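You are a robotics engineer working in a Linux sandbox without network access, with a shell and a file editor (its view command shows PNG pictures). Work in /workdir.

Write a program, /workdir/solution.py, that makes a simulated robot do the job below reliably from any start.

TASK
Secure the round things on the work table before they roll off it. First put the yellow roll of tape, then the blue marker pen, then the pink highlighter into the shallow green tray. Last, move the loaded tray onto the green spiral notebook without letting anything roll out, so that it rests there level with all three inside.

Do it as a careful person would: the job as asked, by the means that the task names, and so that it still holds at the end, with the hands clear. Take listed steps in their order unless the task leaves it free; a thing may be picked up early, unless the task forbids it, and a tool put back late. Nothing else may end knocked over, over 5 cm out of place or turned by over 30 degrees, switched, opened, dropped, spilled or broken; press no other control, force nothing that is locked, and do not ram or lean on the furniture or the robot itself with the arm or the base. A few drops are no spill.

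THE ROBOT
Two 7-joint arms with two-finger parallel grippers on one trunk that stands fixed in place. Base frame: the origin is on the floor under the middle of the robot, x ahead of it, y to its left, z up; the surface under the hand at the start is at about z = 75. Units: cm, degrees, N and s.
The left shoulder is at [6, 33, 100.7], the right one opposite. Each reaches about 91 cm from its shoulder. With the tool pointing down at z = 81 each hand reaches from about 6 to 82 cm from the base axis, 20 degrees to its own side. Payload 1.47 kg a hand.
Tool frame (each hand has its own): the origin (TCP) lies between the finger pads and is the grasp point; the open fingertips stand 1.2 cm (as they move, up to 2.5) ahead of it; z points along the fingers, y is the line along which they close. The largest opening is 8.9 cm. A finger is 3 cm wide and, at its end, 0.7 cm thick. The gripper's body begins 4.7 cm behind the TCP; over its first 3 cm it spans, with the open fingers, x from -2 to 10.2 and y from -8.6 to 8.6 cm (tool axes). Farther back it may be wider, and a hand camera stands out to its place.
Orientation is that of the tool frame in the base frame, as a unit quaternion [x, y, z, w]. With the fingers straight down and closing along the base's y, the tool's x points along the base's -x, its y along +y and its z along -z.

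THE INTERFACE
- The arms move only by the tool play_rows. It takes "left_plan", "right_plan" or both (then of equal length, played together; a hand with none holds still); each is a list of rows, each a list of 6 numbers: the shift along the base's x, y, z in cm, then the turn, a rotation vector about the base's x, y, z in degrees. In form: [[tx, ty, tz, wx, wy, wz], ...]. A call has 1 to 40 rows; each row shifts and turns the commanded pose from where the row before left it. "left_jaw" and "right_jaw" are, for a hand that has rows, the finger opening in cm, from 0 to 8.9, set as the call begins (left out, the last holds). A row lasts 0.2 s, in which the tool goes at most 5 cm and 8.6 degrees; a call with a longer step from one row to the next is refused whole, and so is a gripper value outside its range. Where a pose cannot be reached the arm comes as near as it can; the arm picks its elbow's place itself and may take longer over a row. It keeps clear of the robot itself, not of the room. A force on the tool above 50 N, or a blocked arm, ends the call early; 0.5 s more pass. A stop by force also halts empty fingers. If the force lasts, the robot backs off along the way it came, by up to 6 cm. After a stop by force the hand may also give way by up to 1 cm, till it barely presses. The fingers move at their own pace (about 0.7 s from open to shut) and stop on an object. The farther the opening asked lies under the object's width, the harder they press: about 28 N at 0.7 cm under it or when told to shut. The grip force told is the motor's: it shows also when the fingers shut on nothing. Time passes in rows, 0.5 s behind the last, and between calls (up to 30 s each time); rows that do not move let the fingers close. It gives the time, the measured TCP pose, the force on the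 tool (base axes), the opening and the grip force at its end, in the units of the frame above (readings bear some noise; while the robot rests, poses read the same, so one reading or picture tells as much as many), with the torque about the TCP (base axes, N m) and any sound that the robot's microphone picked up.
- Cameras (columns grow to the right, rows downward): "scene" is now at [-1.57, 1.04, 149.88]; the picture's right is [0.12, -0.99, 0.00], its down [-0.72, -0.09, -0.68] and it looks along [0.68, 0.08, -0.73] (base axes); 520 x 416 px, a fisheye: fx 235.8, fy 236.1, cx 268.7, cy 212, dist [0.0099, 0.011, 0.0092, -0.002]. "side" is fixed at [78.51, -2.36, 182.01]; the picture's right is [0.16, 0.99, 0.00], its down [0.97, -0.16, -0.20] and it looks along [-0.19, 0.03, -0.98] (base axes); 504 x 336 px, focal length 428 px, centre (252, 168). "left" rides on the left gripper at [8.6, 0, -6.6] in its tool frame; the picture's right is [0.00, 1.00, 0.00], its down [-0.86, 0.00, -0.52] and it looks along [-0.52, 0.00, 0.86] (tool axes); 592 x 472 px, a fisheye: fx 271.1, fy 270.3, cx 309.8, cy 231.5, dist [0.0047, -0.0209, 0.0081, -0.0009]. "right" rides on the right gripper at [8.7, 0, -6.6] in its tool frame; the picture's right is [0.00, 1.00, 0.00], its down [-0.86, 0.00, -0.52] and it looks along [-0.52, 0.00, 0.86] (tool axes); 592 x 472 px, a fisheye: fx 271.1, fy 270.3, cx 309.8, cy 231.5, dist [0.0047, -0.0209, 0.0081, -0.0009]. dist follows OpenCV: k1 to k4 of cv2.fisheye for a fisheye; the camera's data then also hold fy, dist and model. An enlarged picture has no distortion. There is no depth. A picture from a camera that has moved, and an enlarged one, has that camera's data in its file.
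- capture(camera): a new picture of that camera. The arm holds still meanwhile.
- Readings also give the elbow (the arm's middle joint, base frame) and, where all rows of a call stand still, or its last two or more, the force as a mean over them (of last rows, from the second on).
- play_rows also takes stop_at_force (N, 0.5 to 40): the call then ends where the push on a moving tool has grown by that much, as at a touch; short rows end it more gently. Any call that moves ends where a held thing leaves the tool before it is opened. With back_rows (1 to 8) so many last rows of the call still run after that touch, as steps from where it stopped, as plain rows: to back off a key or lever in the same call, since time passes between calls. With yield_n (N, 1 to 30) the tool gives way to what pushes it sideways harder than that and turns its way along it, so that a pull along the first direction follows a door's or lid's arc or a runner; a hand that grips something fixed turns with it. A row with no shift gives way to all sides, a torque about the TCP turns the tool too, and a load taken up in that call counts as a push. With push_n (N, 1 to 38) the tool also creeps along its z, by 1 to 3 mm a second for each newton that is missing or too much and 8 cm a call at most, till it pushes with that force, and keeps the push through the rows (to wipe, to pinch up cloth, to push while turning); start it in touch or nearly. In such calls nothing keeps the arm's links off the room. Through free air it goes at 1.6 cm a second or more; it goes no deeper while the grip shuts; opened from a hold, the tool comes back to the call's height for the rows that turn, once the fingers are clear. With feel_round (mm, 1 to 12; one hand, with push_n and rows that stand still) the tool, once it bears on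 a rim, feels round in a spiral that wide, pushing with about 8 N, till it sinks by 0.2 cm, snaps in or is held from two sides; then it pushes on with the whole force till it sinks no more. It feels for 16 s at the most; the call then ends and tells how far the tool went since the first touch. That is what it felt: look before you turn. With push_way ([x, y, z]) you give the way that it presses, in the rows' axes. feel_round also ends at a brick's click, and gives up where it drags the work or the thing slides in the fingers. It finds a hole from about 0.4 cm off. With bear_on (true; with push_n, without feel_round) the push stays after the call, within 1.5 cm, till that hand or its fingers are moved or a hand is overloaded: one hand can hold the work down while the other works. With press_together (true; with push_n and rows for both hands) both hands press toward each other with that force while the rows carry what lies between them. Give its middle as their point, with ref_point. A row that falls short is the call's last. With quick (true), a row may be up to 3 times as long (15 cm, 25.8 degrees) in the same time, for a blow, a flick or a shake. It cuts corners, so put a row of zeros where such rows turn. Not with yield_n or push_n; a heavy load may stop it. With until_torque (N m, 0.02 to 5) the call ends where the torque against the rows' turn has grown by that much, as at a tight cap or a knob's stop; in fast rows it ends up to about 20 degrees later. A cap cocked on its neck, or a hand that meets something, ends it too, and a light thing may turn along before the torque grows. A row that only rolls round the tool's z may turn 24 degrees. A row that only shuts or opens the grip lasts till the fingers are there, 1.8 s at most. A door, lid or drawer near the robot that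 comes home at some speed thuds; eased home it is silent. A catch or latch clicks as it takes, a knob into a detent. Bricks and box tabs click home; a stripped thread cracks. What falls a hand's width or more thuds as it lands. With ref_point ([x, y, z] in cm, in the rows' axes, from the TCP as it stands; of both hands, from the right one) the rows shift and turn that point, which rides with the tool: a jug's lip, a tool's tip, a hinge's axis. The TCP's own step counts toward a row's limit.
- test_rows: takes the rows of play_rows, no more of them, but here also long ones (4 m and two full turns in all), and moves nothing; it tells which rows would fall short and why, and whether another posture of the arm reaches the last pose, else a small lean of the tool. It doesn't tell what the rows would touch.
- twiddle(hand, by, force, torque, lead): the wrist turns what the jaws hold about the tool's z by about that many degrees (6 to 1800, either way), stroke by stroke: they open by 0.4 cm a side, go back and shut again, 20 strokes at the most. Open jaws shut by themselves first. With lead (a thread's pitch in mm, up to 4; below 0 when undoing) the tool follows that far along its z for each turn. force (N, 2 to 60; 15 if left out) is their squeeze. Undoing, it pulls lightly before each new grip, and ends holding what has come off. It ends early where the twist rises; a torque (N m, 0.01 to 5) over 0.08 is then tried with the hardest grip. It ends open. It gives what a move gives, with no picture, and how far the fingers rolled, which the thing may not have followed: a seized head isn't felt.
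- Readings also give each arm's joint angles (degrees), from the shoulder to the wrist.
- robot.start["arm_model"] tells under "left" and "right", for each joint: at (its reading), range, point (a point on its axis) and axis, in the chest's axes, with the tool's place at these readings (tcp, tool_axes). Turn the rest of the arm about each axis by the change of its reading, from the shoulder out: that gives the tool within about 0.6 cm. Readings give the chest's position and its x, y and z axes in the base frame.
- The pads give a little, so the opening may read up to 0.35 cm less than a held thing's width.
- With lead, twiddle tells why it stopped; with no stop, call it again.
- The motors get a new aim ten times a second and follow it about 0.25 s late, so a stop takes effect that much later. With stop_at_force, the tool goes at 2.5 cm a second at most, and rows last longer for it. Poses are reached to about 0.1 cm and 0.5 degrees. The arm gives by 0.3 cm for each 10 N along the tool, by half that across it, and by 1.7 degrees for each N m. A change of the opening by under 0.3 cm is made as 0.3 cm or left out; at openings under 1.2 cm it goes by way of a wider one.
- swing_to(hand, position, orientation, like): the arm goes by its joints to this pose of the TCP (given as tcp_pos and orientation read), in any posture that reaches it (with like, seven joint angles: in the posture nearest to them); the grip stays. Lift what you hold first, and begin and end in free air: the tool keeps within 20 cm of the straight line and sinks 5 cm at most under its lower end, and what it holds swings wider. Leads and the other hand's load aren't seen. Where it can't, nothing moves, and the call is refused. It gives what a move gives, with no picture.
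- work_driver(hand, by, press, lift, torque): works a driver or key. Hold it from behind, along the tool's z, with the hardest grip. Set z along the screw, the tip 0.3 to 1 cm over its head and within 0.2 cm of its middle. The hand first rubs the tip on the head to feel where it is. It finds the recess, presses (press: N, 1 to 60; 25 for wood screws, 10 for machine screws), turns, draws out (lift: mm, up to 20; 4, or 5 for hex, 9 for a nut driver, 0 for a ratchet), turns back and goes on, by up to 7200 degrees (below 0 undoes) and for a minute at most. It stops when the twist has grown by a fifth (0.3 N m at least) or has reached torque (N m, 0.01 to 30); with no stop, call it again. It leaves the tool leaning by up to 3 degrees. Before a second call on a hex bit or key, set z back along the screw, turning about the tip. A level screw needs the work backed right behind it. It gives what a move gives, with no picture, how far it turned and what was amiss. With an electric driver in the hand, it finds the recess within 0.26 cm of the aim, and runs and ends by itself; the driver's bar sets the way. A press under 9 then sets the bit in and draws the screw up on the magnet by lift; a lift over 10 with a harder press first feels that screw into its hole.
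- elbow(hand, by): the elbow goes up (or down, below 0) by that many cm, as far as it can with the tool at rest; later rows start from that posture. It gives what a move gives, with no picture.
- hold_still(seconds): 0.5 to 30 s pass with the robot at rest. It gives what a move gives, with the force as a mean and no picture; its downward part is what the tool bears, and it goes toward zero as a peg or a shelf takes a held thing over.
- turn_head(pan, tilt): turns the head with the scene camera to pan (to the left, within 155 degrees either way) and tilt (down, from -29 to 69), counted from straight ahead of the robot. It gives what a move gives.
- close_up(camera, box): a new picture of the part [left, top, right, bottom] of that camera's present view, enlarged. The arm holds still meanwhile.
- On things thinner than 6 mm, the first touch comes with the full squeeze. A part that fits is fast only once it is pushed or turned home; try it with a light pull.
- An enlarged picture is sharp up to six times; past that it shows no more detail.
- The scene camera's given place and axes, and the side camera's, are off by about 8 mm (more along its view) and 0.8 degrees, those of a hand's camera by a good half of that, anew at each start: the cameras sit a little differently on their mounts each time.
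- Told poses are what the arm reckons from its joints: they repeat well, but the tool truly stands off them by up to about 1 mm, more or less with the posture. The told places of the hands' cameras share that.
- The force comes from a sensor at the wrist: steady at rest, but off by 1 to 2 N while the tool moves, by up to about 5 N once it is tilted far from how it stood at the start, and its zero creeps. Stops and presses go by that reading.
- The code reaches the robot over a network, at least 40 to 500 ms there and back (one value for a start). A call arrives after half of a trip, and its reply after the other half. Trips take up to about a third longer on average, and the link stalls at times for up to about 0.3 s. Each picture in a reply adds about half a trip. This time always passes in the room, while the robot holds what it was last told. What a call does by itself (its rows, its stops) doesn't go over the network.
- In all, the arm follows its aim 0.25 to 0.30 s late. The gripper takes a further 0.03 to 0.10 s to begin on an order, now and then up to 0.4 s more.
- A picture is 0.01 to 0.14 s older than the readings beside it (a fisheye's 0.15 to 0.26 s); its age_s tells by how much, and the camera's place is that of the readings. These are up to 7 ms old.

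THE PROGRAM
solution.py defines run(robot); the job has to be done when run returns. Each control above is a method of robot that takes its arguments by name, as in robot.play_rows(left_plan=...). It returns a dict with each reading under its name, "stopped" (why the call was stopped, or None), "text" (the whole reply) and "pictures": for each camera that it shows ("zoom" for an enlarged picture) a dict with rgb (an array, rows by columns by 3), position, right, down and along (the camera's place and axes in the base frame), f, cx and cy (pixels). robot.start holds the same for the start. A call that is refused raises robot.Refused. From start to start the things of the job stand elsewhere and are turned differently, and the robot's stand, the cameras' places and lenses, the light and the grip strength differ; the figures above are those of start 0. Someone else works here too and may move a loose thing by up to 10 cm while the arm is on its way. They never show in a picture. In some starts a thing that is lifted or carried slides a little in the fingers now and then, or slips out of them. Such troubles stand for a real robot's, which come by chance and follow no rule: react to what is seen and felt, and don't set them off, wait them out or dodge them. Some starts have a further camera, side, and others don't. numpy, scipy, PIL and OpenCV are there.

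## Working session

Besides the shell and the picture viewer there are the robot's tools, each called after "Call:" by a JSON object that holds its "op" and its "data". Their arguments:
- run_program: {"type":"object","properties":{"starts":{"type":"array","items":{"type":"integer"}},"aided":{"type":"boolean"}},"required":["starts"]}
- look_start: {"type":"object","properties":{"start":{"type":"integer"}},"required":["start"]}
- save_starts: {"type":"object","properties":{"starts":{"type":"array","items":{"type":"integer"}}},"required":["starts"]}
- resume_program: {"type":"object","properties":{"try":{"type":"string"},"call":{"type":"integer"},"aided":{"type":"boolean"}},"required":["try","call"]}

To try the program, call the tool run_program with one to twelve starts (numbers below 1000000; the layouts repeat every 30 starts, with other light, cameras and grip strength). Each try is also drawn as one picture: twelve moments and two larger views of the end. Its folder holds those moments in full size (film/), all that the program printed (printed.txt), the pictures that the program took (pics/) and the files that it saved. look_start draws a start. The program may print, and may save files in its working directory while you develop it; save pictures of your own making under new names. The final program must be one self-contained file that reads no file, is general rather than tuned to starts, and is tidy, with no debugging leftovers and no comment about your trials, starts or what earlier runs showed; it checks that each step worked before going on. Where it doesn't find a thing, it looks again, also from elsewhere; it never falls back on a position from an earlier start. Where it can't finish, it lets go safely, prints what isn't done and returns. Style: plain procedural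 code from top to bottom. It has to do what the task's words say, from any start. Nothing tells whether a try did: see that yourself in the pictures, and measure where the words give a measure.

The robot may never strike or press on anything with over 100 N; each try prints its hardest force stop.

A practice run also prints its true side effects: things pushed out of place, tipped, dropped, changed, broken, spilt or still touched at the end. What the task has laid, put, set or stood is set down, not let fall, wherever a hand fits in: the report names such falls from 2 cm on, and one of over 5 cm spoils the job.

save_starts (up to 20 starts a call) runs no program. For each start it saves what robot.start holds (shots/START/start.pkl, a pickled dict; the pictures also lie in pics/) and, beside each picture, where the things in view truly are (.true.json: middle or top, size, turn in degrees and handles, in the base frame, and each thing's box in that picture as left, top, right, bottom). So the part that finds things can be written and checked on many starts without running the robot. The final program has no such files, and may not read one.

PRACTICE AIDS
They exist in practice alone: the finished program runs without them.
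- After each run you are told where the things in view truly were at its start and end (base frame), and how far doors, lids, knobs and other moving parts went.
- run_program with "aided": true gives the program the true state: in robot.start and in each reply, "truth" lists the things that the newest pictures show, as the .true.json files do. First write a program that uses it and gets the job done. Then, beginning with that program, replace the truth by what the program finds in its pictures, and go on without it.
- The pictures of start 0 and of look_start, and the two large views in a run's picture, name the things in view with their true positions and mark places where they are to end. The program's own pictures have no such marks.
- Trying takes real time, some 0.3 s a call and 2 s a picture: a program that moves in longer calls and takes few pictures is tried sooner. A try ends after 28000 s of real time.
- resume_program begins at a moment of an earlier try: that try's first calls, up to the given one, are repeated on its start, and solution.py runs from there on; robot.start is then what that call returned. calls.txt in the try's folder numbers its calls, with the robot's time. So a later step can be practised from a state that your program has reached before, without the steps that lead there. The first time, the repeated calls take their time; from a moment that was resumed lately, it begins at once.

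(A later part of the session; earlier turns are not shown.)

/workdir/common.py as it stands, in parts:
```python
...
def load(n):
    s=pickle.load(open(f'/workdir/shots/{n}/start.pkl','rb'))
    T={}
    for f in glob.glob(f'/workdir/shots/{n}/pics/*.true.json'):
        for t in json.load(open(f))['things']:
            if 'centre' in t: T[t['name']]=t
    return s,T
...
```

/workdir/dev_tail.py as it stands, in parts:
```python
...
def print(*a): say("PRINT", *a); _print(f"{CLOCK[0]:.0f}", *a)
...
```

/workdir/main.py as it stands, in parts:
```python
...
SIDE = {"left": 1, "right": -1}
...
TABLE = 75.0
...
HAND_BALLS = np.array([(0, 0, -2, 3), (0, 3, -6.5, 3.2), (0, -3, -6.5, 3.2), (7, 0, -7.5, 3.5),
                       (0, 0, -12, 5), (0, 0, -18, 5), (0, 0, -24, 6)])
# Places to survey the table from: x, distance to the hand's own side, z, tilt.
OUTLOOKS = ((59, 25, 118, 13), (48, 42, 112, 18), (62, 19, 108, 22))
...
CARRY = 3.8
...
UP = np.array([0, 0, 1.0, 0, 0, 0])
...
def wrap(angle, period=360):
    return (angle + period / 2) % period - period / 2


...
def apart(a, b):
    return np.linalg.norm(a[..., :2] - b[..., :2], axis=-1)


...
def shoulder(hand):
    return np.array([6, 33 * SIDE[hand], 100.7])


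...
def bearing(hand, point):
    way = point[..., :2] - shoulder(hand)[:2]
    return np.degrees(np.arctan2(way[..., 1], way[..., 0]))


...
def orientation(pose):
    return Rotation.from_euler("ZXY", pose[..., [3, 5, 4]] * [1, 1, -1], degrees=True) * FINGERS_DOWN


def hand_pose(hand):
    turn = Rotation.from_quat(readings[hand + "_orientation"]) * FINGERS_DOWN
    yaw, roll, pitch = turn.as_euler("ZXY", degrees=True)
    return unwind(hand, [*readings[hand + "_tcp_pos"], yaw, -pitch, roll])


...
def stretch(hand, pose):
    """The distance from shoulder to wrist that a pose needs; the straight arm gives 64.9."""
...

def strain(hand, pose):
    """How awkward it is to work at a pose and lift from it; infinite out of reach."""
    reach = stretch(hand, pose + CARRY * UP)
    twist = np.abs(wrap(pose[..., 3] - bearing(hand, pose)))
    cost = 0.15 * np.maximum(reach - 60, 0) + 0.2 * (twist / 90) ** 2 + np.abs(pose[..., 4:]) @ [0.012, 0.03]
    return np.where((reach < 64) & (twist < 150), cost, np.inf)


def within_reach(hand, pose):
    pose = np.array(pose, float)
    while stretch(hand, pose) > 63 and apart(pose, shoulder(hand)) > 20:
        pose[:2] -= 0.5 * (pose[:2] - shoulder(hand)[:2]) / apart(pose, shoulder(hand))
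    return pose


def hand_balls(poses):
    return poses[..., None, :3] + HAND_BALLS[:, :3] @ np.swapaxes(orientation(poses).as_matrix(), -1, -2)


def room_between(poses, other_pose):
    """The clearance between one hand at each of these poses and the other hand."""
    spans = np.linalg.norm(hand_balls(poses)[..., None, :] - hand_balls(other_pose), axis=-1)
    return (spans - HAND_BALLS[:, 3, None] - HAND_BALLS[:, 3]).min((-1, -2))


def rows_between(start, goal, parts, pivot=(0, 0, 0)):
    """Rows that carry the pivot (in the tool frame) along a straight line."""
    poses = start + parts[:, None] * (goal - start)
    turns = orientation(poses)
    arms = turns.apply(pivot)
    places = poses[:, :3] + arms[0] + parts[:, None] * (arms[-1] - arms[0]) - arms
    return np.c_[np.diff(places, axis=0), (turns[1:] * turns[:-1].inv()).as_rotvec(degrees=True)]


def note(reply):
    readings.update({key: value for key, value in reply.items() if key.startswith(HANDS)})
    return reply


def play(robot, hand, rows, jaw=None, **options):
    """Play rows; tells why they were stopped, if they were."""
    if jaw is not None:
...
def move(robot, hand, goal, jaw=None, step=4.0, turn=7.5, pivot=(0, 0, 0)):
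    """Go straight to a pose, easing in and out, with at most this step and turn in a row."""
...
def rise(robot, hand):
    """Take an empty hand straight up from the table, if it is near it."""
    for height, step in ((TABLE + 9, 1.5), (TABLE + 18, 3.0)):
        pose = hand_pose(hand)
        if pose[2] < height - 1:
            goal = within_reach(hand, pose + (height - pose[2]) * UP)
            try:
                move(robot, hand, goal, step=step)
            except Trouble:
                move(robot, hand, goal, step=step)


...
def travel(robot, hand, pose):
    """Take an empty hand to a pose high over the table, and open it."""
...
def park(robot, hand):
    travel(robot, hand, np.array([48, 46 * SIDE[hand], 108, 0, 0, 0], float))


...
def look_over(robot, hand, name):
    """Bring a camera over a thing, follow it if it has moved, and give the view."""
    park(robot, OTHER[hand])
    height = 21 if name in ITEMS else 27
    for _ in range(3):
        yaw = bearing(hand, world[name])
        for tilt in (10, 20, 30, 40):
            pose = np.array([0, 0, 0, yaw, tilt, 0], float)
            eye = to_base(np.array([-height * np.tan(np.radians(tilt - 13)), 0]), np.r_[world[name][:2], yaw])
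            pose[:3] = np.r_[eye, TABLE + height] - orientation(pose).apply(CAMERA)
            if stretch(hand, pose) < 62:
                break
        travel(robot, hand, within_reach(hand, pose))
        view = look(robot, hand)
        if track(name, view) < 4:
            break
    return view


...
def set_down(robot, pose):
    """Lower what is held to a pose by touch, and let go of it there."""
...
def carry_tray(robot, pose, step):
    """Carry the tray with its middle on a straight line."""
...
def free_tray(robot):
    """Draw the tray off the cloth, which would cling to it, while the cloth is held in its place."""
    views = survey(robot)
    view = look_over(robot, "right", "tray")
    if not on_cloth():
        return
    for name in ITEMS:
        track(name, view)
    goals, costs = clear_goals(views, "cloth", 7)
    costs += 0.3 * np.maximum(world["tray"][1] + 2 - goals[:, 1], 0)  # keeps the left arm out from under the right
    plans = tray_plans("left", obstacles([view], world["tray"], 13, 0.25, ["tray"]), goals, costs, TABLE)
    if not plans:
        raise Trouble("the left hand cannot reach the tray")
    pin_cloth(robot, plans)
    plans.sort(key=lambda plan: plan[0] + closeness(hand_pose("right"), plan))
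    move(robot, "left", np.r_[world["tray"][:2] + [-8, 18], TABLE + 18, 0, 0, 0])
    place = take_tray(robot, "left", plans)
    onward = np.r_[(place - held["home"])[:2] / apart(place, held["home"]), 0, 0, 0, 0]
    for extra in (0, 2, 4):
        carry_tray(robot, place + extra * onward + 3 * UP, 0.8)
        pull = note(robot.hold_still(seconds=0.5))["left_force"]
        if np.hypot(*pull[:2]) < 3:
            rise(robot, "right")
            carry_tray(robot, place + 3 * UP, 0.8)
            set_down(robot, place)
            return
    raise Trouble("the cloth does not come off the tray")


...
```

```bash
cd /workdir && cat > lampchk.py <<'EOF'
import pickle, sys, glob, numpy as np
import main as M
np.set_printoptions(precision=1, suppress=True, linewidth=200)
for run in sys.argv[1:]:
    T = pickle.load(open(f"runs/{run}/trace.pkl","rb"))
    last=None
    for e in T:
        for h in M.HANDS:
            p=e["poses"][h]
            cam=p[:3]+M.orientation(p).apply(M.CAMERA)
            if max(cam[0],p[0])>68 and (last is None or np.abs(last-p).max()>0.5):
                print(run, round(e["t"]), h, p, "cam", cam, e["force"][h], [ (l["name"], l.get("now")) for l in e["lamp"]]); last=p
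EOF
python3 lampchk.py 020_start136; grep -h lamp shots/*/pics/*.true.json -o | sort | uniq -c; python3 - <<'EOF'
import json,glob
seen=0
for f in sorted(glob.glob('/workdir/shots/*/pics/*.true.json')):
    for t in json.load(open(f))["things"]:
        if 'lamp' in t["name"] and seen<8: print(f,t); seen+=1
EOF
```

```text
020_start136 51 left [ 63.8   4.1  81.  -26.8   0.4  -0. ] cam [71.5  0.2 87.8] [0.1, 0.1, -0.2] [('cordless reading lamp', None), ('lamp head', -0.4)]
020_start136 53 left [ 63.8   4.1  81.  -26.2  -0.3  -0.1] cam [71.6  0.2 87.6] [0.1, 0.2, -0.8] [('cordless reading lamp', None), ('lamp head', -0.4)]
020_start136 58 left [ 63.9   4.1  77.8 -26.2  -0.4   0. ] cam [71.7  0.2 84.4] [0.7, 0.2, 0.5] [('cordless reading lamp', None), ('lamp head', -0.4)]
020_start136 62 left [ 63.8   4.1  83.9 -26.2  -0.4   0. ] cam [71.6  0.3 90.5] [0.2, -0.1, 0.0] [('lamp head', -0.4), ('cordless reading lamp', None)]
020_start136 63 left [ 63.8   4.1  93.  -26.2  -0.4   0. ] cam [71.6  0.3 99.6] [0.6, 0.2, 0.1] [('lamp head', -0.4), ('cordless reading lamp', None)]
020_start136 89 left [ 66.6  -2.3  81.8  52.9   0.1 -10.1] cam [70.9  5.3 88.4] [0.2, 0.0, -0.1] [('cordless reading lamp', None), ('lamp head', -0.4)]
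020_start136 91 left [ 66.6  -2.4  81.7  53.8   0.  -10.1] cam [70.8  5.3 88.2] [0.9, 0.0, -0.2] [('cordless reading lamp', None), ('lamp head', -0.4)]
020_start136 96 left [ 66.7  -2.4  78.2  53.8   0.  -10.1] cam [70.8  5.3 84.8] [0.1, 0.0, 1.2] [('cordless reading lamp', None), ('lamp head', -0.4)]
020_start136 99 left [ 66.6  -2.4  84.   53.8   0.1 -10.1] cam [70.7  5.3 90.5] [0.5, -0.2, -0.2] [('lamp head', -0.4), ('cordless reading lamp', None)]
020_start136 101 left [ 66.6  -2.3  92.9  53.8   0.1 -10.1] cam [70.8  5.4 99.5] [0.4, -0.1, -0.2] [('lamp head', -0.4), ('cordless reading lamp', None)]
020_start136 129 left [61.  -3.  81.5 33.6 -0.1 -0.2] cam [68.2  1.8 88.1] [0.6, -0.2, -0.1] [('cordless reading lamp', None), ('lamp head', -0.4)]
020_start136 135 left [60.9 -2.9 78.2 34.  -0.1 -0.2] cam [68.1  2.  84.9] [0.3, -0.1, 1.0] [('cordless reading lamp', None), ('lamp head', -0.4)]
020_start136 139 left [60.9 -2.9 84.  34.  -0.1 -0.2] cam [68.1  1.9 90.7] [0.5, -0.4, 0.1] [('lamp head', -0.4), ('cordless reading lamp', None)]
020_start136 140 left [60.9 -2.9 92.9 34.  -0.1 -0.2] cam [68.   1.9 99.6] [0.4, -0.3, -0.2] [('lamp head', -0.4), ('cordless reading lamp', None)]
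020_start136 165 right [76.  -1.7 81.7 24.2 20.1  0.2] cam [81.4  0.6 90.9] [0.3, 0.1, 0.2] [('lamp button', -0.0), ('cordless reading lamp', None), ('lamp head', -0.4)]
020_start136 170 right [76.1 -1.7 78.  24.2 20.1  0.2] cam [81.4  0.7 87.3] [0.4, 0.2, 0.9] [('lamp button', -0.0), ('cordless reading lamp', None), ('lamp head', -0.4)]
020_start136 172 right [76.4 -1.6 78.  24.1 21.   0. ] cam [81.6  0.7 87.3] [-2.0, -0.5, 15.5] [('lamp button', -0.0), ('cordless reading lamp', None), ('lamp head', -0.4)]
020_start136 200 right [76.  -1.8 82.4 24.  20.3  0.4] cam [81.4  0.5 91.6] [0.5, 0.2, 0.5] [('cordless reading lamp', None), ('lamp head', -0.4)]
020_start136 201 right [76.3 -1.4 84.  24.  20.7  0.3] cam [81.6  0.9 93.3] [0.3, 0.1, 0.3] [('cordless reading lamp', None), ('lamp head', -0.4)]
020_start136 203 right [76.3 -1.4 93.  24.  20.7  0.3] cam [ 81.6   0.9 102.3] [0.6, -0.2, 0.3] [('lamp head', -0.2), ('cordless reading lamp', None)]
020_start136 252 right [ 66.2 -18.2  81.7  -8.1   0.   -0.2] cam [ 74.7 -19.4  88.4] [-0.2, 0.3, -1.5] [('cordless reading lamp', None), ('lamp head', -0.2)]
020_start136 254 right [ 66.1 -18.2  81.8  -8.7  -0.    0. ] cam [ 74.7 -19.6  88.4] [-0.1, 0.4, -1.6] [('cordless reading lamp', None), ('lamp head', -0.2)]
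020_start136 258 right [ 66.1 -18.2  79.5  -8.7  -0.1  -0.2] cam [ 74.7 -19.5  86.1] [0.2, 0.3, 0.2] [('lamp button', -0.0), ('cordless reading lamp', None), ('lamp head', -0.2)]
020_start136 261 right [ 66.1 -18.2  84.   -8.7  -0.2  -0.1] cam [ 74.6 -19.5  90.6] [-0.2, 0.2, -0.1] [('lamp button', -0.0), ('lamp head', -0.2), ('cordless reading lamp', None)]
020_start136 263 right [ 66.1 -18.2  93.   -8.6  -0.1  -0.1] cam [ 74.6 -19.5  99.6] [-0.4, 0.3, 0.0] [('lamp head', -0.2), ('lamp button', -0.0), ('cordless reading lamp', None)]
     32 lamp
/workdir/shots/10/pics/000_left.true.json {'name': 'lamp head', 'centre': [85.5, -11.6, 100.7], 'handles': [[79.0, -11.1, 100.6]], 'moves': 'turns', 'axis': [0.09, 1.0, 0.0], 'pivot': [93.7, -12.4, 100.4], 'now': -0.4, 'shut_open': [-20.0, 50.0]}
/workdir/shots/10/pics/000_right.true.json {'name': 'lamp head', 'centre': [85.5, -11.6, 100.7], 'handles': [[79.0, -11.1, 100.6]], 'moves': 'turns', 'axis': [0.09, 1.0, 0.0], 'pivot': [93.7, -12.4, 100.4], 'now': -0.4, 'shut_open': [-20.0, 50.0]}
/workdir/shots/10/pics/000_scene.true.json {'name': 'lamp head', 'centre': [85.5, -11.6, 100.7], 'handles': [[79.0, -11.1, 100.6]], 'moves': 'turns', 'axis': [0.09, 1.0, 0.0], 'pivot': [93.7, -12.4, 100.4], 'now': -0.4, 'shut_open': [-20.0, 50.0], 'box': [235, 160, 245, 182]}
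/workdir/shots/10/pics/000_side.true.json {'name': 'lamp head', 'centre': [85.5, -11.6, 100.7], 'handles': [[79.0, -11.1, 100.6]], 'moves': 'turns', 'axis': [0.09, 1.0, 0.0], 'pivot': [93.7, -12.4, 100.4], 'now': -0.4, 'shut_open': [-20.0, 50.0], 'box': [205, 294, 233, 336]}
/workdir/shots/18/pics/000_left.true.json {'name': 'lamp head', 'centre': [90.5, -1.6, 100.7], 'handles': [[84.0, -1.1, 100.6]], 'moves': 'turns', 'axis': [0.09, 1.0, 0.0], 'pivot': [98.7, -2.4, 100.4], 'now': -0.4, 'shut_open': [-20.0, 50.0]}
/workdir/shots/18/pics/000_right.true.json {'name': 'lamp head', 'centre': [90.5, -1.6, 100.7], 'handles': [[84.0, -1.1, 100.6]], 'moves': 'turns', 'axis': [0.09, 1.0, 0.0], 'pivot': [98.7, -2.4, 100.4], 'now': -0.4, 'shut_open': [-20.0, 50.0]}
/workdir/shots/18/pics/000_scene.true.json {'name': 'lamp head', 'centre': [90.5, -1.6, 100.7], 'handles': [[84.0, -1.1, 100.6]], 'moves': 'turns', 'axis': [0.09, 1.0, 0.0], 'pivot': [98.7, -2.4, 100.4], 'now': -0.4, 'shut_open': [-20.0, 50.0], 'box': [284, 124, 295, 145]}
/workdir/shots/18/pics/000_side.true.json {'name': 'lamp head', 'centre': [90.5, -1.6, 100.7], 'handles': [[84.0, -1.1, 100.6]], 'moves': 'turns', 'axis': [0.09, 1.0, 0.0], 'pivot': [98.7, -2.4, 100.4], 'now': -0.4, 'shut_open': [-20.0, 50.0]}
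```

```bash
cd /workdir && cat off1.py | head -70; cat common.py | head -40; python3 - <<'EOF'
import json,glob,numpy as np
for s in range(30):
    T={}
    for f in sorted(glob.glob(f'/workdir/shots/{s}/pics/*.true.json')):
        for t in json.load(open(f))["things"]:
            if "centre" in t: T[t["name"]]=t["centre"]
    d=T.get("gadget drawer"); c=T.get("screen cloth")
    print(s,"cloth",c and c[:2], *[f"{n[:6]} {T[n][:2]}" for n in ("small tray","notebook","insulating tape","marker pen","highlighter") if n in T])
EOF
```

```text
import time, numpy as np, main as m, common, resource
np.set_printoptions(precision=2, suppress=True, linewidth=200)
NAMES = {"insulating tape": "tape", "marker pen": "marker", "highlighter": "highlighter", "small tray": "tray", "notebook": "notebook", "screen cloth": "cloth"}
for n in range(30):
    s,T=common.load(n)
    m.world.clear(); m.held.clear(); m.note(s)
    for k,v in NAMES.items():
        if k in T: m.world[v]=np.array([*T[k]['centre'][:2],T[k].get('yaw',0)+90*(v=='notebook')],float)
    out=[]
    t0=time.time()
    for name in m.ITEMS:
        if name not in m.world: out.append(name+' unseen'); continue
        places=m.tray_places(name,np.zeros(3)); 
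        plans=m.item_plans(name,m.HANDS,np.empty((0,2)),places,75.5)
        if not plans: out.append(name+' NO PLAN'); m.world[name]=m.slots()[name]; continue
        c,h,g,tilt,op,pose=plans[0]
        out.append(f"{name[:2]} {h[0]} c{c:.1f} t{tilt} r{pose[5]:.0f}")
        tips=pose[:3]+m.orientation(pose).apply([0,0,m.tip_ahead(m.grip_width(name))])
        m.world[name]=np.array([tips[0],tips[1],pose[3]])
    if 'notebook' in m.world:
        pl=m.tray_plans('right',np.empty((0,2)),*m.notebook_goals(),76.3)
        out.append(f"tray c{pl[0][0]:.1f} g{pl[0][1]} t{pl[0][2]}" if pl else 'tray NO PLAN')
    print(n,' | '.join(out),f"{time.time()-t0:.1f}s", 'cloth' if m.on_cloth() else '')
print(resource.getrusage(resource.RUSAGE_SELF).ru_maxrss/1e3,'MB')
import pickle, json, glob, numpy as np, cv2
def load(n):
    s=pickle.load(open(f'/workdir/shots/{n}/start.pkl','rb'))
    T={}
    for f in glob.glob(f'/workdir/shots/{n}/pics/*.true.json'):
        for t in json.load(open(f))['things']:
            if 'centre' in t: T[t['name']]=t
    return s,T
def project(p,P):
    P=np.asarray(P,float)-np.asarray(p['position'])
    x=P@np.asarray(p['right']);y=P@np.asarray(p['down']);z=P@np.asarray(p['along'])
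    if p.get('model')=='fisheye':
        r=np.hypot(x,y)+1e-9;th=np.arctan2(r,z);k=p['dist'];t2=th*th
        d=th*(1+t2*(k[0]+t2*(k[1]+t2*(k[2]+t2*k[3]))))
        return np.stack([p['cx']+p['f']*d*x/r,p['cy']+p['fy']*d*y/r],-1)
    return np.stack([p['cx']+p['f']*x/z,p['cy']+p['f']*y/z],-1)
def top(p,z=75,x0=28,x1=110,y0=-62,y1=70,res=4):
    X,Y=np.meshgrid(np.arange(x1,x0,-1/res),np.arange(y1,y0,-1/res),indexing='ij')
    uv=project(p,np.stack([X,Y,np.full_like(X,z)],-1)).astype(np.float32)
    return cv2.remap(p['rgb'],uv[...,0],uv[...,1],cv2.INTER_LINEAR)
0 cloth None small  [66.0, -8.2] notebo [76.3, -36.3] insula [58.9, 20.7] marker [64.7, 36.1] highli [58.9, -28.0]
1 cloth None small  [62.0, 7.0] notebo [54.2, -24.4] insula [45.2, 14.6] marker [52.1, 46.6] highli [61.3, -6.6]
2 cloth [76.7, 1.2] small  [64.7, 4.0] notebo [51.3, -17.9] insula [48.6, 39.9] marker [68.4, 42.0] highli [43.8, 12.9]
3 cloth [71.7, -8.8] small  [52.5, 0.0] notebo [65.5, -37.6] insula [39.8, 17.8] marker [51.4, 40.2] highli [40.7, -22.4]
4 cloth None small  [59.5, 3.1] notebo [55.8, -31.9] insula [59.4, 19.2] marker [57.7, 30.7] highli [65.7, -13.4]
5 cloth None small  [70.7, -11.5] notebo [88.4, -37.5] insula [71.1, 21.1] marker [52.3, 5.3] highli [55.3, -30.7]
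6 cloth [81.7, -8.8] small  [64.2, 2.3] notebo [64.4, -39.3] insula [55.9, 27.6] marker [71.9, 23.9] highli [66.6, -18.7]
7 cloth None small  [61.1, 0.8] notebo [84.0, -26.9] insula [49.1, 21.3] marker [60.0, 31.8] highli [56.8, -20.2]
8 cloth [76.7, -3.8] small  [66.9, -2.3] notebo [56.8, -34.8] insula [67.0, 19.6] marker [68.5, 32.2] highli [43.8, -15.0]
9 cloth [81.7, -3.8] small  [70.2, -7.4] notebo [64.2, -36.9] insula [67.2, 22.5] marker [68.4, 38.2] highli [50.9, 8.0]
10 cloth [66.7, -13.8] small  [42.3, 7.4] notebo [73.8, -45.3] insula [39.5, 28.1] marker [45.5, 19.5] highli [44.4, -24.4]
11 cloth [71.7, -8.8] small  [56.5, -5.6] notebo [62.4, -31.9] insula [41.2, 2.4] marker [62.7, 32.2] highli [44.6, -12.5]
12 cloth None small  [69.9, 0.0] notebo [81.2, -27.0] insula [57.1, 20.7] marker [56.3, 33.1] highli [49.3, -28.5]
13 cloth None small  [53.7, -2.1] notebo [71.3, -37.6] insula [57.3, 33.4] marker [65.0, 25.7] highli [53.0, -27.5]
14 cloth None small  [72.0, 3.8] notebo [68.0, -27.1] insula [49.7, 12.3] marker [48.8, 35.1] highli [49.3, -7.2]
15 cloth [81.7, -3.8] small  [65.4, -2.6] notebo [83.2, -35.4] insula [63.1, 15.1] marker [52.1, 26.6] highli [47.1, -4.4]
16 cloth [71.7, 1.2] small  [63.7, -1.5] notebo [64.7, -24.6] insula [38.8, 10.6] marker [53.2, 36.0] highli [46.2, -13.9]
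17 cloth [71.7, -3.8] small  [58.2, -5.7] notebo [41.3, -32.9] insula [41.9, 29.6] marker [55.8, 45.4] highli [40.5, -8.4]
18 cloth [71.7, -3.8] small  [57.0, -1.0] notebo [60.5, -26.0] insula [41.7, 33.6] marker [58.4, 42.2] highli [47.2, 18.9]
19 cloth [76.7, -3.8] small  [64.6, -7.5] notebo [52.9, -33.2] insula [58.8, 16.0] marker [62.3, 46.3] highli [47.5, 9.0]
20 cloth [76.7, -3.8] small  [56.8, 2.9] notebo [77.0, -35.6] insula [63.8, 22.3] marker [56.6, 27.0] highli [47.1, -12.0]
21 cloth [76.7, -8.8] small  [64.0, -12.3] notebo [53.4, -37.2] insula [43.6, 30.2] marker [57.1, 33.7] highli [42.9, -15.2]
22 cloth [76.7, -3.8] small  [66.8, -3.7] notebo [57.5, -33.7] insula [44.0, 43.1] marker [50.6, 28.0] highli [43.8, 10.7]
23 cloth [71.7, -8.8] small  [60.9, -4.4] notebo [50.6, -31.3] insula [39.0, 7.8] marker [61.8, 30.9] highli [43.1, -7.6]
24 cloth [76.7, -8.8] small  [66.2, -9.1] notebo [77.1, -32.0] insula [61.3, 31.1] marker [43.4, 27.4] highli [45.0, 1.3]
25 cloth [76.7, 1.2] small  [60.1, 11.1] notebo [82.8, -21.4] insula [44.0, 31.1] marker [59.3, 39.0] highli [62.6, -9.2]
26 cloth [76.7, 1.2] small  [53.1, 4.0] notebo [66.9, -23.4] insula [55.5, 41.5] marker [47.4, 24.4] highli [42.9, -17.2]
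27 cloth [76.7, -3.8] small  [54.4, 13.1] notebo [77.7, -30.8] insula [51.6, 35.6] marker [64.4, 38.1] highli [45.7, -24.1]
28 cloth [76.7, -8.8] small  [66.8, -1.8] notebo [73.2, -34.0] insula [56.4, 10.8] marker [63.5, 25.7] highli [41.9, 0.8]
29 cloth None small  [53.3, 16.7] notebo [85.7, -34.4] insula [54.1, 37.3] marker [73.5, 15.2] highli [56.2, -13.0]
```

```bash
cd /workdir && cat runs/019_start122/printed.txt; cat runs/019_start131/printed.txt; cat runs/019_start142/printed.txt; ls runs/019_start122/pics | grep png | tr '\n' ' '; sed -n 75,190p runs/019_start122/calls.txt | tr '\n' ';'
```

```text
Looking again: the highlighter slipped out of the fingers.
Looking again: the highlighter slipped out of the fingers.
Looking again: the highlighter slipped out of the fingers.
Done: the tray rests on the notebook with the tape, the marker and the highlighter in it.
Looking again: the tray slipped out of the fingers.
Done: the tray rests on the notebook with the tape, the marker and the highlighter in it.
Looking again: the tray slipped out of the fingers.
Looking again: the tray slipped out of the fingers.
Done: the tray rests on the notebook with the tape, the marker and the highlighter in it.
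000_left.png 000_right.png 000_scene.png 000_side.png 005_left.png 007_left.png 010_right.png 013_right.png 014_left.png 015_right.png 019_left.png 022_left.png 025_left.png 036_left.png 047_left.png 050_left.png 054_left.png 065_left.png 075_left.png 078_left.png 081_left.png 095_left.png 096_right.png 100_left.png 102_left.png 106_left.png 119_left.png 120_right.png 124_left.png 126_left.png 130_left.png 145_left.png 146_right.png 149_left.png 152_left.png 155_left.png 164_left.png 173_left.png 177_left.png 178_right.png 181_right.png 190_left.png 211_left.png 214_right.png 216_right.png 219_right.png 228_left.png 236_right.png 75 159.2 s play_rows;76 162.0 s play_rows;77 162.4 s capture;78 167.1 s play_rows;79 167.4 s capture;80 168.4 s test_rows;81 170.7 s play_rows;82 171.0 s capture;83 172.9 s play_rows;84 177.8 s play_rows;85 179.2 s play_rows;86 181.4 s play_rows;87 183.1 s play_rows;88 185.0 s play_rows;89 186.7 s play_rows;90 188.6 s play_rows;91 191.7 s play_rows;92 194.4 s play_rows;93 194.7 s capture;94 195.2 s capture;95 203.6 s play_rows;96 206.5 s play_rows;97 206.8 s capture;98 211.3 s play_rows;99 211.7 s capture;100 212.9 s test_rows;101 215.1 s play_rows;102 215.5 s capture;103 217.4 s play_rows;104 222.1 s play_rows;105 223.6 s play_rows;106 225.9 s play_rows;107 228.0 s play_rows;108 228.8 s test_rows;109 231.0 s play_rows;110 232.9 s play_rows;111 234.7 s play_rows;112 236.8 s play_rows;113 239.6 s play_rows;114 242.3 s play_rows;115 242.6 s capture;116 243.2 s capture;117 251.4 s play_rows;118 254.3 s play_rows;119 254.7 s capture;120 259.7 s play_rows;121 260.1 s capture;122 261.2 s test_rows;123 263.0 s play_rows;124 263.4 s capture;125 265.3 s play_rows;126 270.2 s play_rows;127 271.7 s play_rows;128 273.8 s play_rows;129 275.9 s play_rows;130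 276.7 s test_rows;131 280.8 s play_rows;132 281.1 s capture;133 282.1 s test_rows;134 283.7 s play_rows;135 288.6 s play_rows;136 290.6 s play_rows;137 292.6 s play_rows;138 294.5 s play_rows;139 297.8 s play_rows;140 298.1 s capture;141 302.2 s play_rows;142 304.9 s play_rows;143 305.2 s capture;144 305.8 s capture;145 314.1 s play_rows;146 317.4 s play_rows;147 317.7 s capture;148 321.0 s test_rows;149 323.4 s play_rows;150 328.2 s play_rows;151 330.3 s play_rows;152 333.2 s play_rows;153 333.6 s test_rows;154 335.9 s play_rows;155 336.2 s capture;156 338.4 s play_rows;157 343.4 s play_rows;158 344.9 s play_rows;159 347.0 s play_rows;160 349.3 s play_rows;161 354.6 s play_rows;162 355.9 s hold_still;163 358.2 s play_rows;164 359.9 s play_rows;165 361.8 s play_rows;166 363.3 s play_rows;167 368.0 s play_rows;168 369.9 s play_rows;169 372.0 s play_rows;170 374.1 s play_rows;171 378.1 s play_rows;172 380.4 s play_rows;173 380.7 s capture;174 384.9 s play_rows;175 387.8 s play_rows;176 388.2 s capture;177 392.0 s play_rows;178 392.3 s capture;179 393.4 s test_rows;180 395.8 s play_rows;181 396.2 s capture;182 398.3 s play_rows;183 403.6 s play_rows;184 405.0 s play_rows;185 406.9 s play_rows;186 409.2 s play_rows;187 415.5 s play_rows;188 417.8 s play_rows;189 418.1 s capture;190 422.4 s play_rows;
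```

```bash
cd /workdir && cp main.py main_019.py && python3 - <<'EOF'
s=open('main.py').read()
def rep(a,b):
    global s
    assert s.count(a)==1,(s.count(a),a)
    s=s.replace(a,b)
rep('''# Places to survey the table from:''','''# The space over the back of the table that is left to the desk lamp's head, as its lowest and highest corner.
LAMP_SPACE = np.array([(75.5, -19, 98), (120, 11, 130)])
# Places to survey the table from:''')
rep('''def strain(hand, pose):
    """How awkward it is to work at a pose and lift from it; infinite out of reach."""
    reach = stretch(hand, pose + CARRY * UP)
    twist = np.abs(wrap(pose[..., 3] - bearing(hand, pose)))
    cost = 0.15 * np.maximum(reach - 60, 0) + 0.2 * (twist / 90) ** 2 + np.abs(pose[..., 4:]) @ [0.012, 0.03]
    return np.where((reach < 64) & (twist < 150), cost, np.inf)


def within_reach(hand, pose):
    pose = np.array(pose, float)
    while stretch(hand, pose) > 63 and apart(pose, shoulder(hand)) > 20:
        pose[:2] -= 0.5 * (pose[:2] - shoulder(hand)[:2]) / apart(pose, shoulder(hand))
    return pose


def hand_balls(poses):
    return poses[..., None, :3] + HAND_BALLS[:, :3] @ np.swapaxes(orientation(poses).as_matrix(), -1, -2)
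''','''def hand_balls(poses):
    return poses[..., None, :3] + HAND_BALLS[:, :3] @ np.swapaxes(orientation(poses).as_matrix(), -1, -2)


def intrusion(poses):
    """How deep the hand reaches into the lamp's space."""
    balls = hand_balls(poses)
    outside_by = np.maximum(LAMP_SPACE[0] - balls, balls - LAMP_SPACE[1]).max(-1)
    return np.maximum(HAND_BALLS[:, 3] - outside_by, 0).max(-1)


def strain(hand, pose):
    """How awkward it is to work at a pose and lift from it; infinite out of reach."""
    reach = stretch(hand, pose + CARRY * UP)
    twist = np.abs(wrap(pose[..., 3] - bearing(hand, pose)))
    cost = 0.15 * np.maximum(reach - 60, 0) + 0.2 * (twist / 90) ** 2 + np.abs(pose[..., 4:]) @ [0.012, 0.03]
    return np.where((reach < 64) & (twist < 150), cost + 0.4 * intrusion(pose + CARRY * UP), np.inf)


def drawn_back(hand, pose):
    """A pose drawn back to the hand's own side till it is in reach and, if it is high up, clear of the lamp."""
    pose, home = np.array(pose, float), np.array([6, 55 * SIDE[hand]])
    while (stretch(hand, pose) > 63 or (pose[2] > TABLE + 10 and intrusion(pose) > 0)) and apart(pose, home) > 20:
        pose[:2] += 0.5 * (home - pose[:2]) / apart(pose, home)
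    return pose
''')
rep('''    """Take an empty hand straight up from the table, if it is near it."""
    for height, step in ((TABLE + 9, 1.5), (TABLE + 18, 3.0)):
        pose = hand_pose(hand)
        if pose[2] < height - 1:
            goal = within_reach(hand, pose + (height - pose[2]) * UP)
            try:
                move(robot, hand, goal, step=step)
            except Trouble:
                move(robot, hand, goal, step=step)
''','''    """Take an empty hand up from the table, if it is near it; from under the lamp it backs out on the way."""
    pose = hand_pose(hand)
    low, high = (drawn_back(hand, pose + (TABLE + height - pose[2]) * UP) for height in (9, 18))
    for goal in [low, high - 7.5 * UP, high] if apart(low, high) > 2 else [low, high]:
        if hand_pose(hand)[2] < goal[2] - 1:
            step = 1.5 if goal is low else 3.0
            try:
                move(robot, hand, goal, step=step)
            except Trouble:
                move(robot, hand, goal, step=step)
''')
rep("travel(robot, hand, within_reach(hand, pose))","travel(robot, hand, drawn_back(hand, pose))")
rep('''            rise(robot, "right")
            carry_tray(robot, place + 3 * UP, 0.8)
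            set_down(robot, place)
            return
''','''            move(robot, "right", hand_pose("right") + CARRY * UP, step=1.5)
            carry_tray(robot, place + 3 * UP, 0.8)
            set_down(robot, place)
            park(robot, "left")
            return
''')
open('main.py','w').write(s)
EOF
grep -n within_reach main.py; python3 off1.py > /tmp/new.txt; sed 's/import time, numpy as np, main as m/import time, numpy as np, main_019 as m/' off1.py > /tmp/off_old.py; PYTHONPATH=. python3 /tmp/off_old.py > /tmp/old.txt; diff <(sed 's/ [0-9.]*s / /' /tmp/old.txt) <(sed 's/ [0-9.]*s / /' /tmp/new.txt); tail -3 /tmp/new.txt /tmp/old.txt
```

```text
0a1,31
> 0 ta l c0.4 t0 r0 | ma l c0.8 t0 r-20 | hi r c0.2 t0 r0 | tray c0.5 g[  0.    6.8 180. ] t0 
> 1 ta l c0.3 t0 r0 | ma l c0.2 t0 r0 | hi r c0.1 t0 r0 | tray c0.5 g[  0.   -6.8 180. ] t0 
> 2 ta l c0.3 t0 r0 | ma l c0.4 t0 r0 | hi l c0.2 t0 r0 | tray c0.3 g[  0.    6.8 180. ] t0 cloth
> 3 ta l c0.3 t0 r0 | ma l c0.2 t0 r0 | hi l c0.2 t0 r0 | tray c0.3 g[  0.    6.8 180. ] t0 
> 4 ta l c0.3 t0 r0 | ma l c0.1 t0 r0 | hi r c0.2 t0 r0 | tray c0.3 g[ 0.  -6.8  0. ] t0 
> 5 ta l c0.7 t10 r0 | ma r c0.2 t0 r0 | hi r c0.7 t20 r0 | tray c1.5 g[  0.    6.8 180. ] t30 
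> 6 ta l c0.3 t0 r0 | ma l c0.2 t0 r0 | hi r c0.3 t10 r0 | tray c0.3 g[  0.    6.8 180. ] t0 
> 7 ta l c0.3 t0 r0 | ma l c0.2 t0 r0 | hi r c0.2 t0 r0 | tray c1.1 g[  1.   -6.8 180. ] t30 
> 8 ta l c0.3 t0 r0 | ma l c0.6 t0 r-10 | hi r c0.3 t10 r0 | tray c0.5 g[ 0.  -6.8  0. ] t0 cloth
> 9 ta l c0.5 t10 r0 | ma l c0.9 t30 r0 | hi r c0.7 t20 r0 | tray c0.3 g[  0.    6.8 180. ] t0 cloth
> 10 ta l c0.3 t0 r0 | ma l c0.1 t0 r0 | hi r c0.1 t0 r0 | tray c0.5 g[  0.    6.8 180. ] t0 
> 11 ta r c0.3 t0 r0 | ma l c0.1 t0 r0 | hi r c0.2 t0 r0 | tray c0.4 g[  0.   -6.8 180. ] t0 
> 12 ta l c0.5 t0 r0 | ma l c0.8 t0 r20 | hi r c0.3 t0 r0 | tray c0.7 g[0.  6.8 0. ] t0 
> 13 ta l c0.3 t0 r0 | ma l c0.4 t0 r0 | hi r c0.1 t0 r0 | tray c0.4 g[  0.   -6.8 180. ] t0 
> 14 ta l c0.4 t0 r0 | ma l c0.8 t0 r20 | hi r c0.5 t10 r0 | tray c0.6 g[  0.   -6.8 180. ] t10 
> 15 ta l c0.3 t0 r0 | ma l c0.5 t0 r10 | hi r c0.3 t0 r0 | tray c1.1 g[  0.   -6.8 180. ] t0 cloth
> 16 ta l c0.3 t0 r0 | ma l c0.6 t0 r-10 | hi l c0.2 t0 r0 | tray c0.3 g[  0.   -6.8 180. ] t0 cloth
> 17 ta l c0.3 t0 r0 | ma l c0.2 t0 r0 | hi r c0.2 t0 r0 | tray c0.6 g[0.  6.8 0. ] t0 cloth
> 18 ta l c0.3 t0 r0 | ma l c0.2 t0 r0 | hi r c0.2 t0 r0 | tray c0.4 g[  0.    6.8 180. ] t0 cloth
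> 19 ta l c0.3 t0 r0 | ma l c0.6 t20 r0 | hi r c0.3 t0 r0 | tray c0.3 g[0.  6.8 0. ] t0 cloth
> 20 ta l c0.4 t0 r0 | ma l c0.3 t0 r0 | hi r c0.1 t0 r0 | tray c0.5 g[  0.   -6.8 180. ] t10 
> 21 ta l c0.5 t0 r0 | ma l c1.0 t0 r20 | hi r c0.3 t0 r0 | tray c0.5 g[  0.   -6.8 180. ] t0 cloth
> 22 ta l c0.3 t0 r0 | ma l c0.8 t0 r20 | hi r c0.1 t0 r0 | tray c0.4 g[0.  6.8 0. ] t0 cloth
> 23 ta l c0.3 t0 r0 | ma l c0.3 t0 r0 | hi r c0.2 t0 r0 | tray c0.3 g[ 0.  -6.8  0. ] t0 cloth
> 24 ta l c0.3 t0 r0 | ma l c0.7 t20 r0 | hi r c0.8 t10 r0 | tray c0.5 g[-1.   6.8  0. ] t0 cloth
> 25 ta l c0.3 t0 r0 | ma l c0.3 t0 r0 | hi r c0.1 t0 r0 | tray c1.2 g[ 0.  -6.8  0. ] t20 cloth
> 26 ta l c0.3 t0 r0 | ma l c0.2 t0 r0 | hi l c0.2 t0 r0 | tray c0.4 g[ 0.  -6.8  0. ] t0 
> 27 ta l c0.3 t0 r0 | ma l c0.2 t0 r0 | hi r c0.1 t0 r0 | tray c0.5 g[  0.   -6.8 180. ] t0 
> 28 ta r c0.3 t0 r0 | ma l c0.7 t10 r0 | hi r c0.7 t10 r0 | tray c0.4 g[  0.    6.8 180. ] t0 cloth
> 29 ta l c0.3 t0 r0 | ma l c0.7 t10 r0 | hi l c0.4 t0 r0 | tray c1.7 g[  0.   -6.8 180. ] t30 
> 203.492 MBTraceback (most recent call last):
  File "/tmp/off_old.py", line 1, in <module>
    import time, numpy as np, main_019 as m, common, resource
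  File "/workdir/main_019.py", line 9, in <module>
    import cv2
ModuleNotFoundError: No module named 'cv2'
tail: option used in invalid context -- 3
```

```bash
cd /workdir && cp /tmp/off_old.py off_old.py && python3 off_old.py > /tmp/old.txt; diff <(sed 's/ [0-9.]*s / /' /tmp/old.txt) <(sed 's/ [0-9.]*s / /' /tmp/new.txt); head -n 3 /tmp/new.txt; head -n 3 /tmp/old.txt
cat > lampgap.py <<'EOF'
import pickle, sys, glob, numpy as np
import main as M
np.set_printoptions(precision=1, suppress=True, linewidth=200)
for run in sorted(glob.glob("runs/"+sys.argv[1])):
    T = pickle.load(open(f"{run}/trace.pkl","rb"))
    heads=[l for e in T for l in e["lamp"] if l["name"]=="lamp head"]
    if not heads: print(run,"no lamp"); continue
    c=np.array(heads[0]["centre"]); lo,hi=c-[8.3,2.8,0.9],c+[8.3,2.8,0.9]
    best=(99,)
    for a,b in zip(T,T[1:]):
        for h in M.HANDS:
            P=a["poses"][h]+np.linspace(0,1,20)[:,None]*(b["poses"][h]-a["poses"][h])
            B=M.hand_balls(P); d=np.linalg.norm(np.maximum(np.maximum(lo-B,B-hi),0),axis=-1)-M.HAND_BALLS[:,3]
            if d.min()<best[0]: best=(round(d.min(),1),round(b["t"]),h,P[d.min(1).argmin()])
    print(run,c,best,{l["now"] for l in heads})
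EOF
python3 lampgap.py '020_*'; cat main.py dev_tail.py > solution.py
```

```text
6c6
< 5 ta l c0.7 t10 r0 | ma r c0.2 t0 r0 | hi r c0.3 t10 r0 | tray c1.5 g[  0.    6.8 180. ] t30 
---
> 5 ta l c0.7 t10 r0 | ma r c0.2 t0 r0 | hi r c0.7 t20 r0 | tray c1.5 g[  0.    6.8 180. ] t30 
8c8
< 7 ta l c0.3 t0 r0 | ma l c0.2 t0 r0 | hi r c0.2 t0 r0 | tray c0.8 g[  0.   -6.8 180. ] t20 
---
> 7 ta l c0.3 t0 r0 | ma l c0.2 t0 r0 | hi r c0.2 t0 r0 | tray c1.1 g[  1.   -6.8 180. ] t30 
10c10
< 9 ta l c0.5 t10 r0 | ma l c0.9 t30 r0 | hi r c0.5 t10 r0 | tray c0.3 g[  0.    6.8 180. ] t0 cloth
---
> 9 ta l c0.5 t10 r0 | ma l c0.9 t30 r0 | hi r c0.7 t20 r0 | tray c0.3 g[  0.    6.8 180. ] t0 cloth
25c25
< 24 ta l c0.3 t0 r0 | ma l c0.7 t20 r0 | hi r c0.7 t0 r0 | tray c0.5 g[-1.   6.8  0. ] t0 cloth
---
> 24 ta l c0.3 t0 r0 | ma l c0.7 t20 r0 | hi r c0.8 t10 r0 | tray c0.5 g[-1.   6.8  0. ] t0 cloth
30,31c30,31
< 29 ta l c0.3 t0 r0 | ma l c0.6 t0 r0 | hi l c0.4 t0 r0 | tray c1.7 g[  0.   -6.8 180. ] t30 
< 205.244 MB
---
> 29 ta l c0.3 t0 r0 | ma l c0.7 t10 r0 | hi l c0.4 t0 r0 | tray c1.7 g[  0.   -6.8 180. ] t30 
> 203.492 MB
0 ta l c0.4 t0 r0 | ma l c0.8 t0 r-20 | hi r c0.2 t0 r0 | tray c0.5 g[  0.    6.8 180. ] t0 2.1s 
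1 ta l c0.3 t0 r0 | ma l c0.2 t0 r0 | hi r c0.1 t0 r0 | tray c0.5 g[  0.   -6.8 180. ] t0 2.6s 
2 ta l c0.3 t0 r0 | ma l c0.4 t0 r0 | hi l c0.2 t0 r0 | tray c0.3 g[  0.    6.8 180. ] t0 2.5s cloth
0 ta l c0.4 t0 r0 | ma l c0.8 t0 r-20 | hi r c0.2 t0 r0 | tray c0.5 g[  0.    6.8 180. ] t0 1.7s 
1 ta l c0.3 t0 r0 | ma l c0.2 t0 r0 | hi r c0.1 t0 r0 | tray c0.5 g[  0.   -6.8 180. ] t0 2.0s 
2 ta l c0.3 t0 r0 | ma l c0.4 t0 r0 | hi l c0.2 t0 r0 | tray c0.3 g[  0.    6.8 180. ] t0 1.9s cloth
runs/020_start122 [ 95.5   3.4 100.7] (np.float64(5.3), 261, 'right', array([78.6, -2.2, 91.1, 53.6, 40.8, -0.5])) {-0.4}
runs/020_start136 [ 90.5   3.4 100.7] (np.float64(-1.2), 203, 'right', array([76.3, -1.4, 92.1, 24. , 20.7,  0.3])) {-0.4, -0.2}
```

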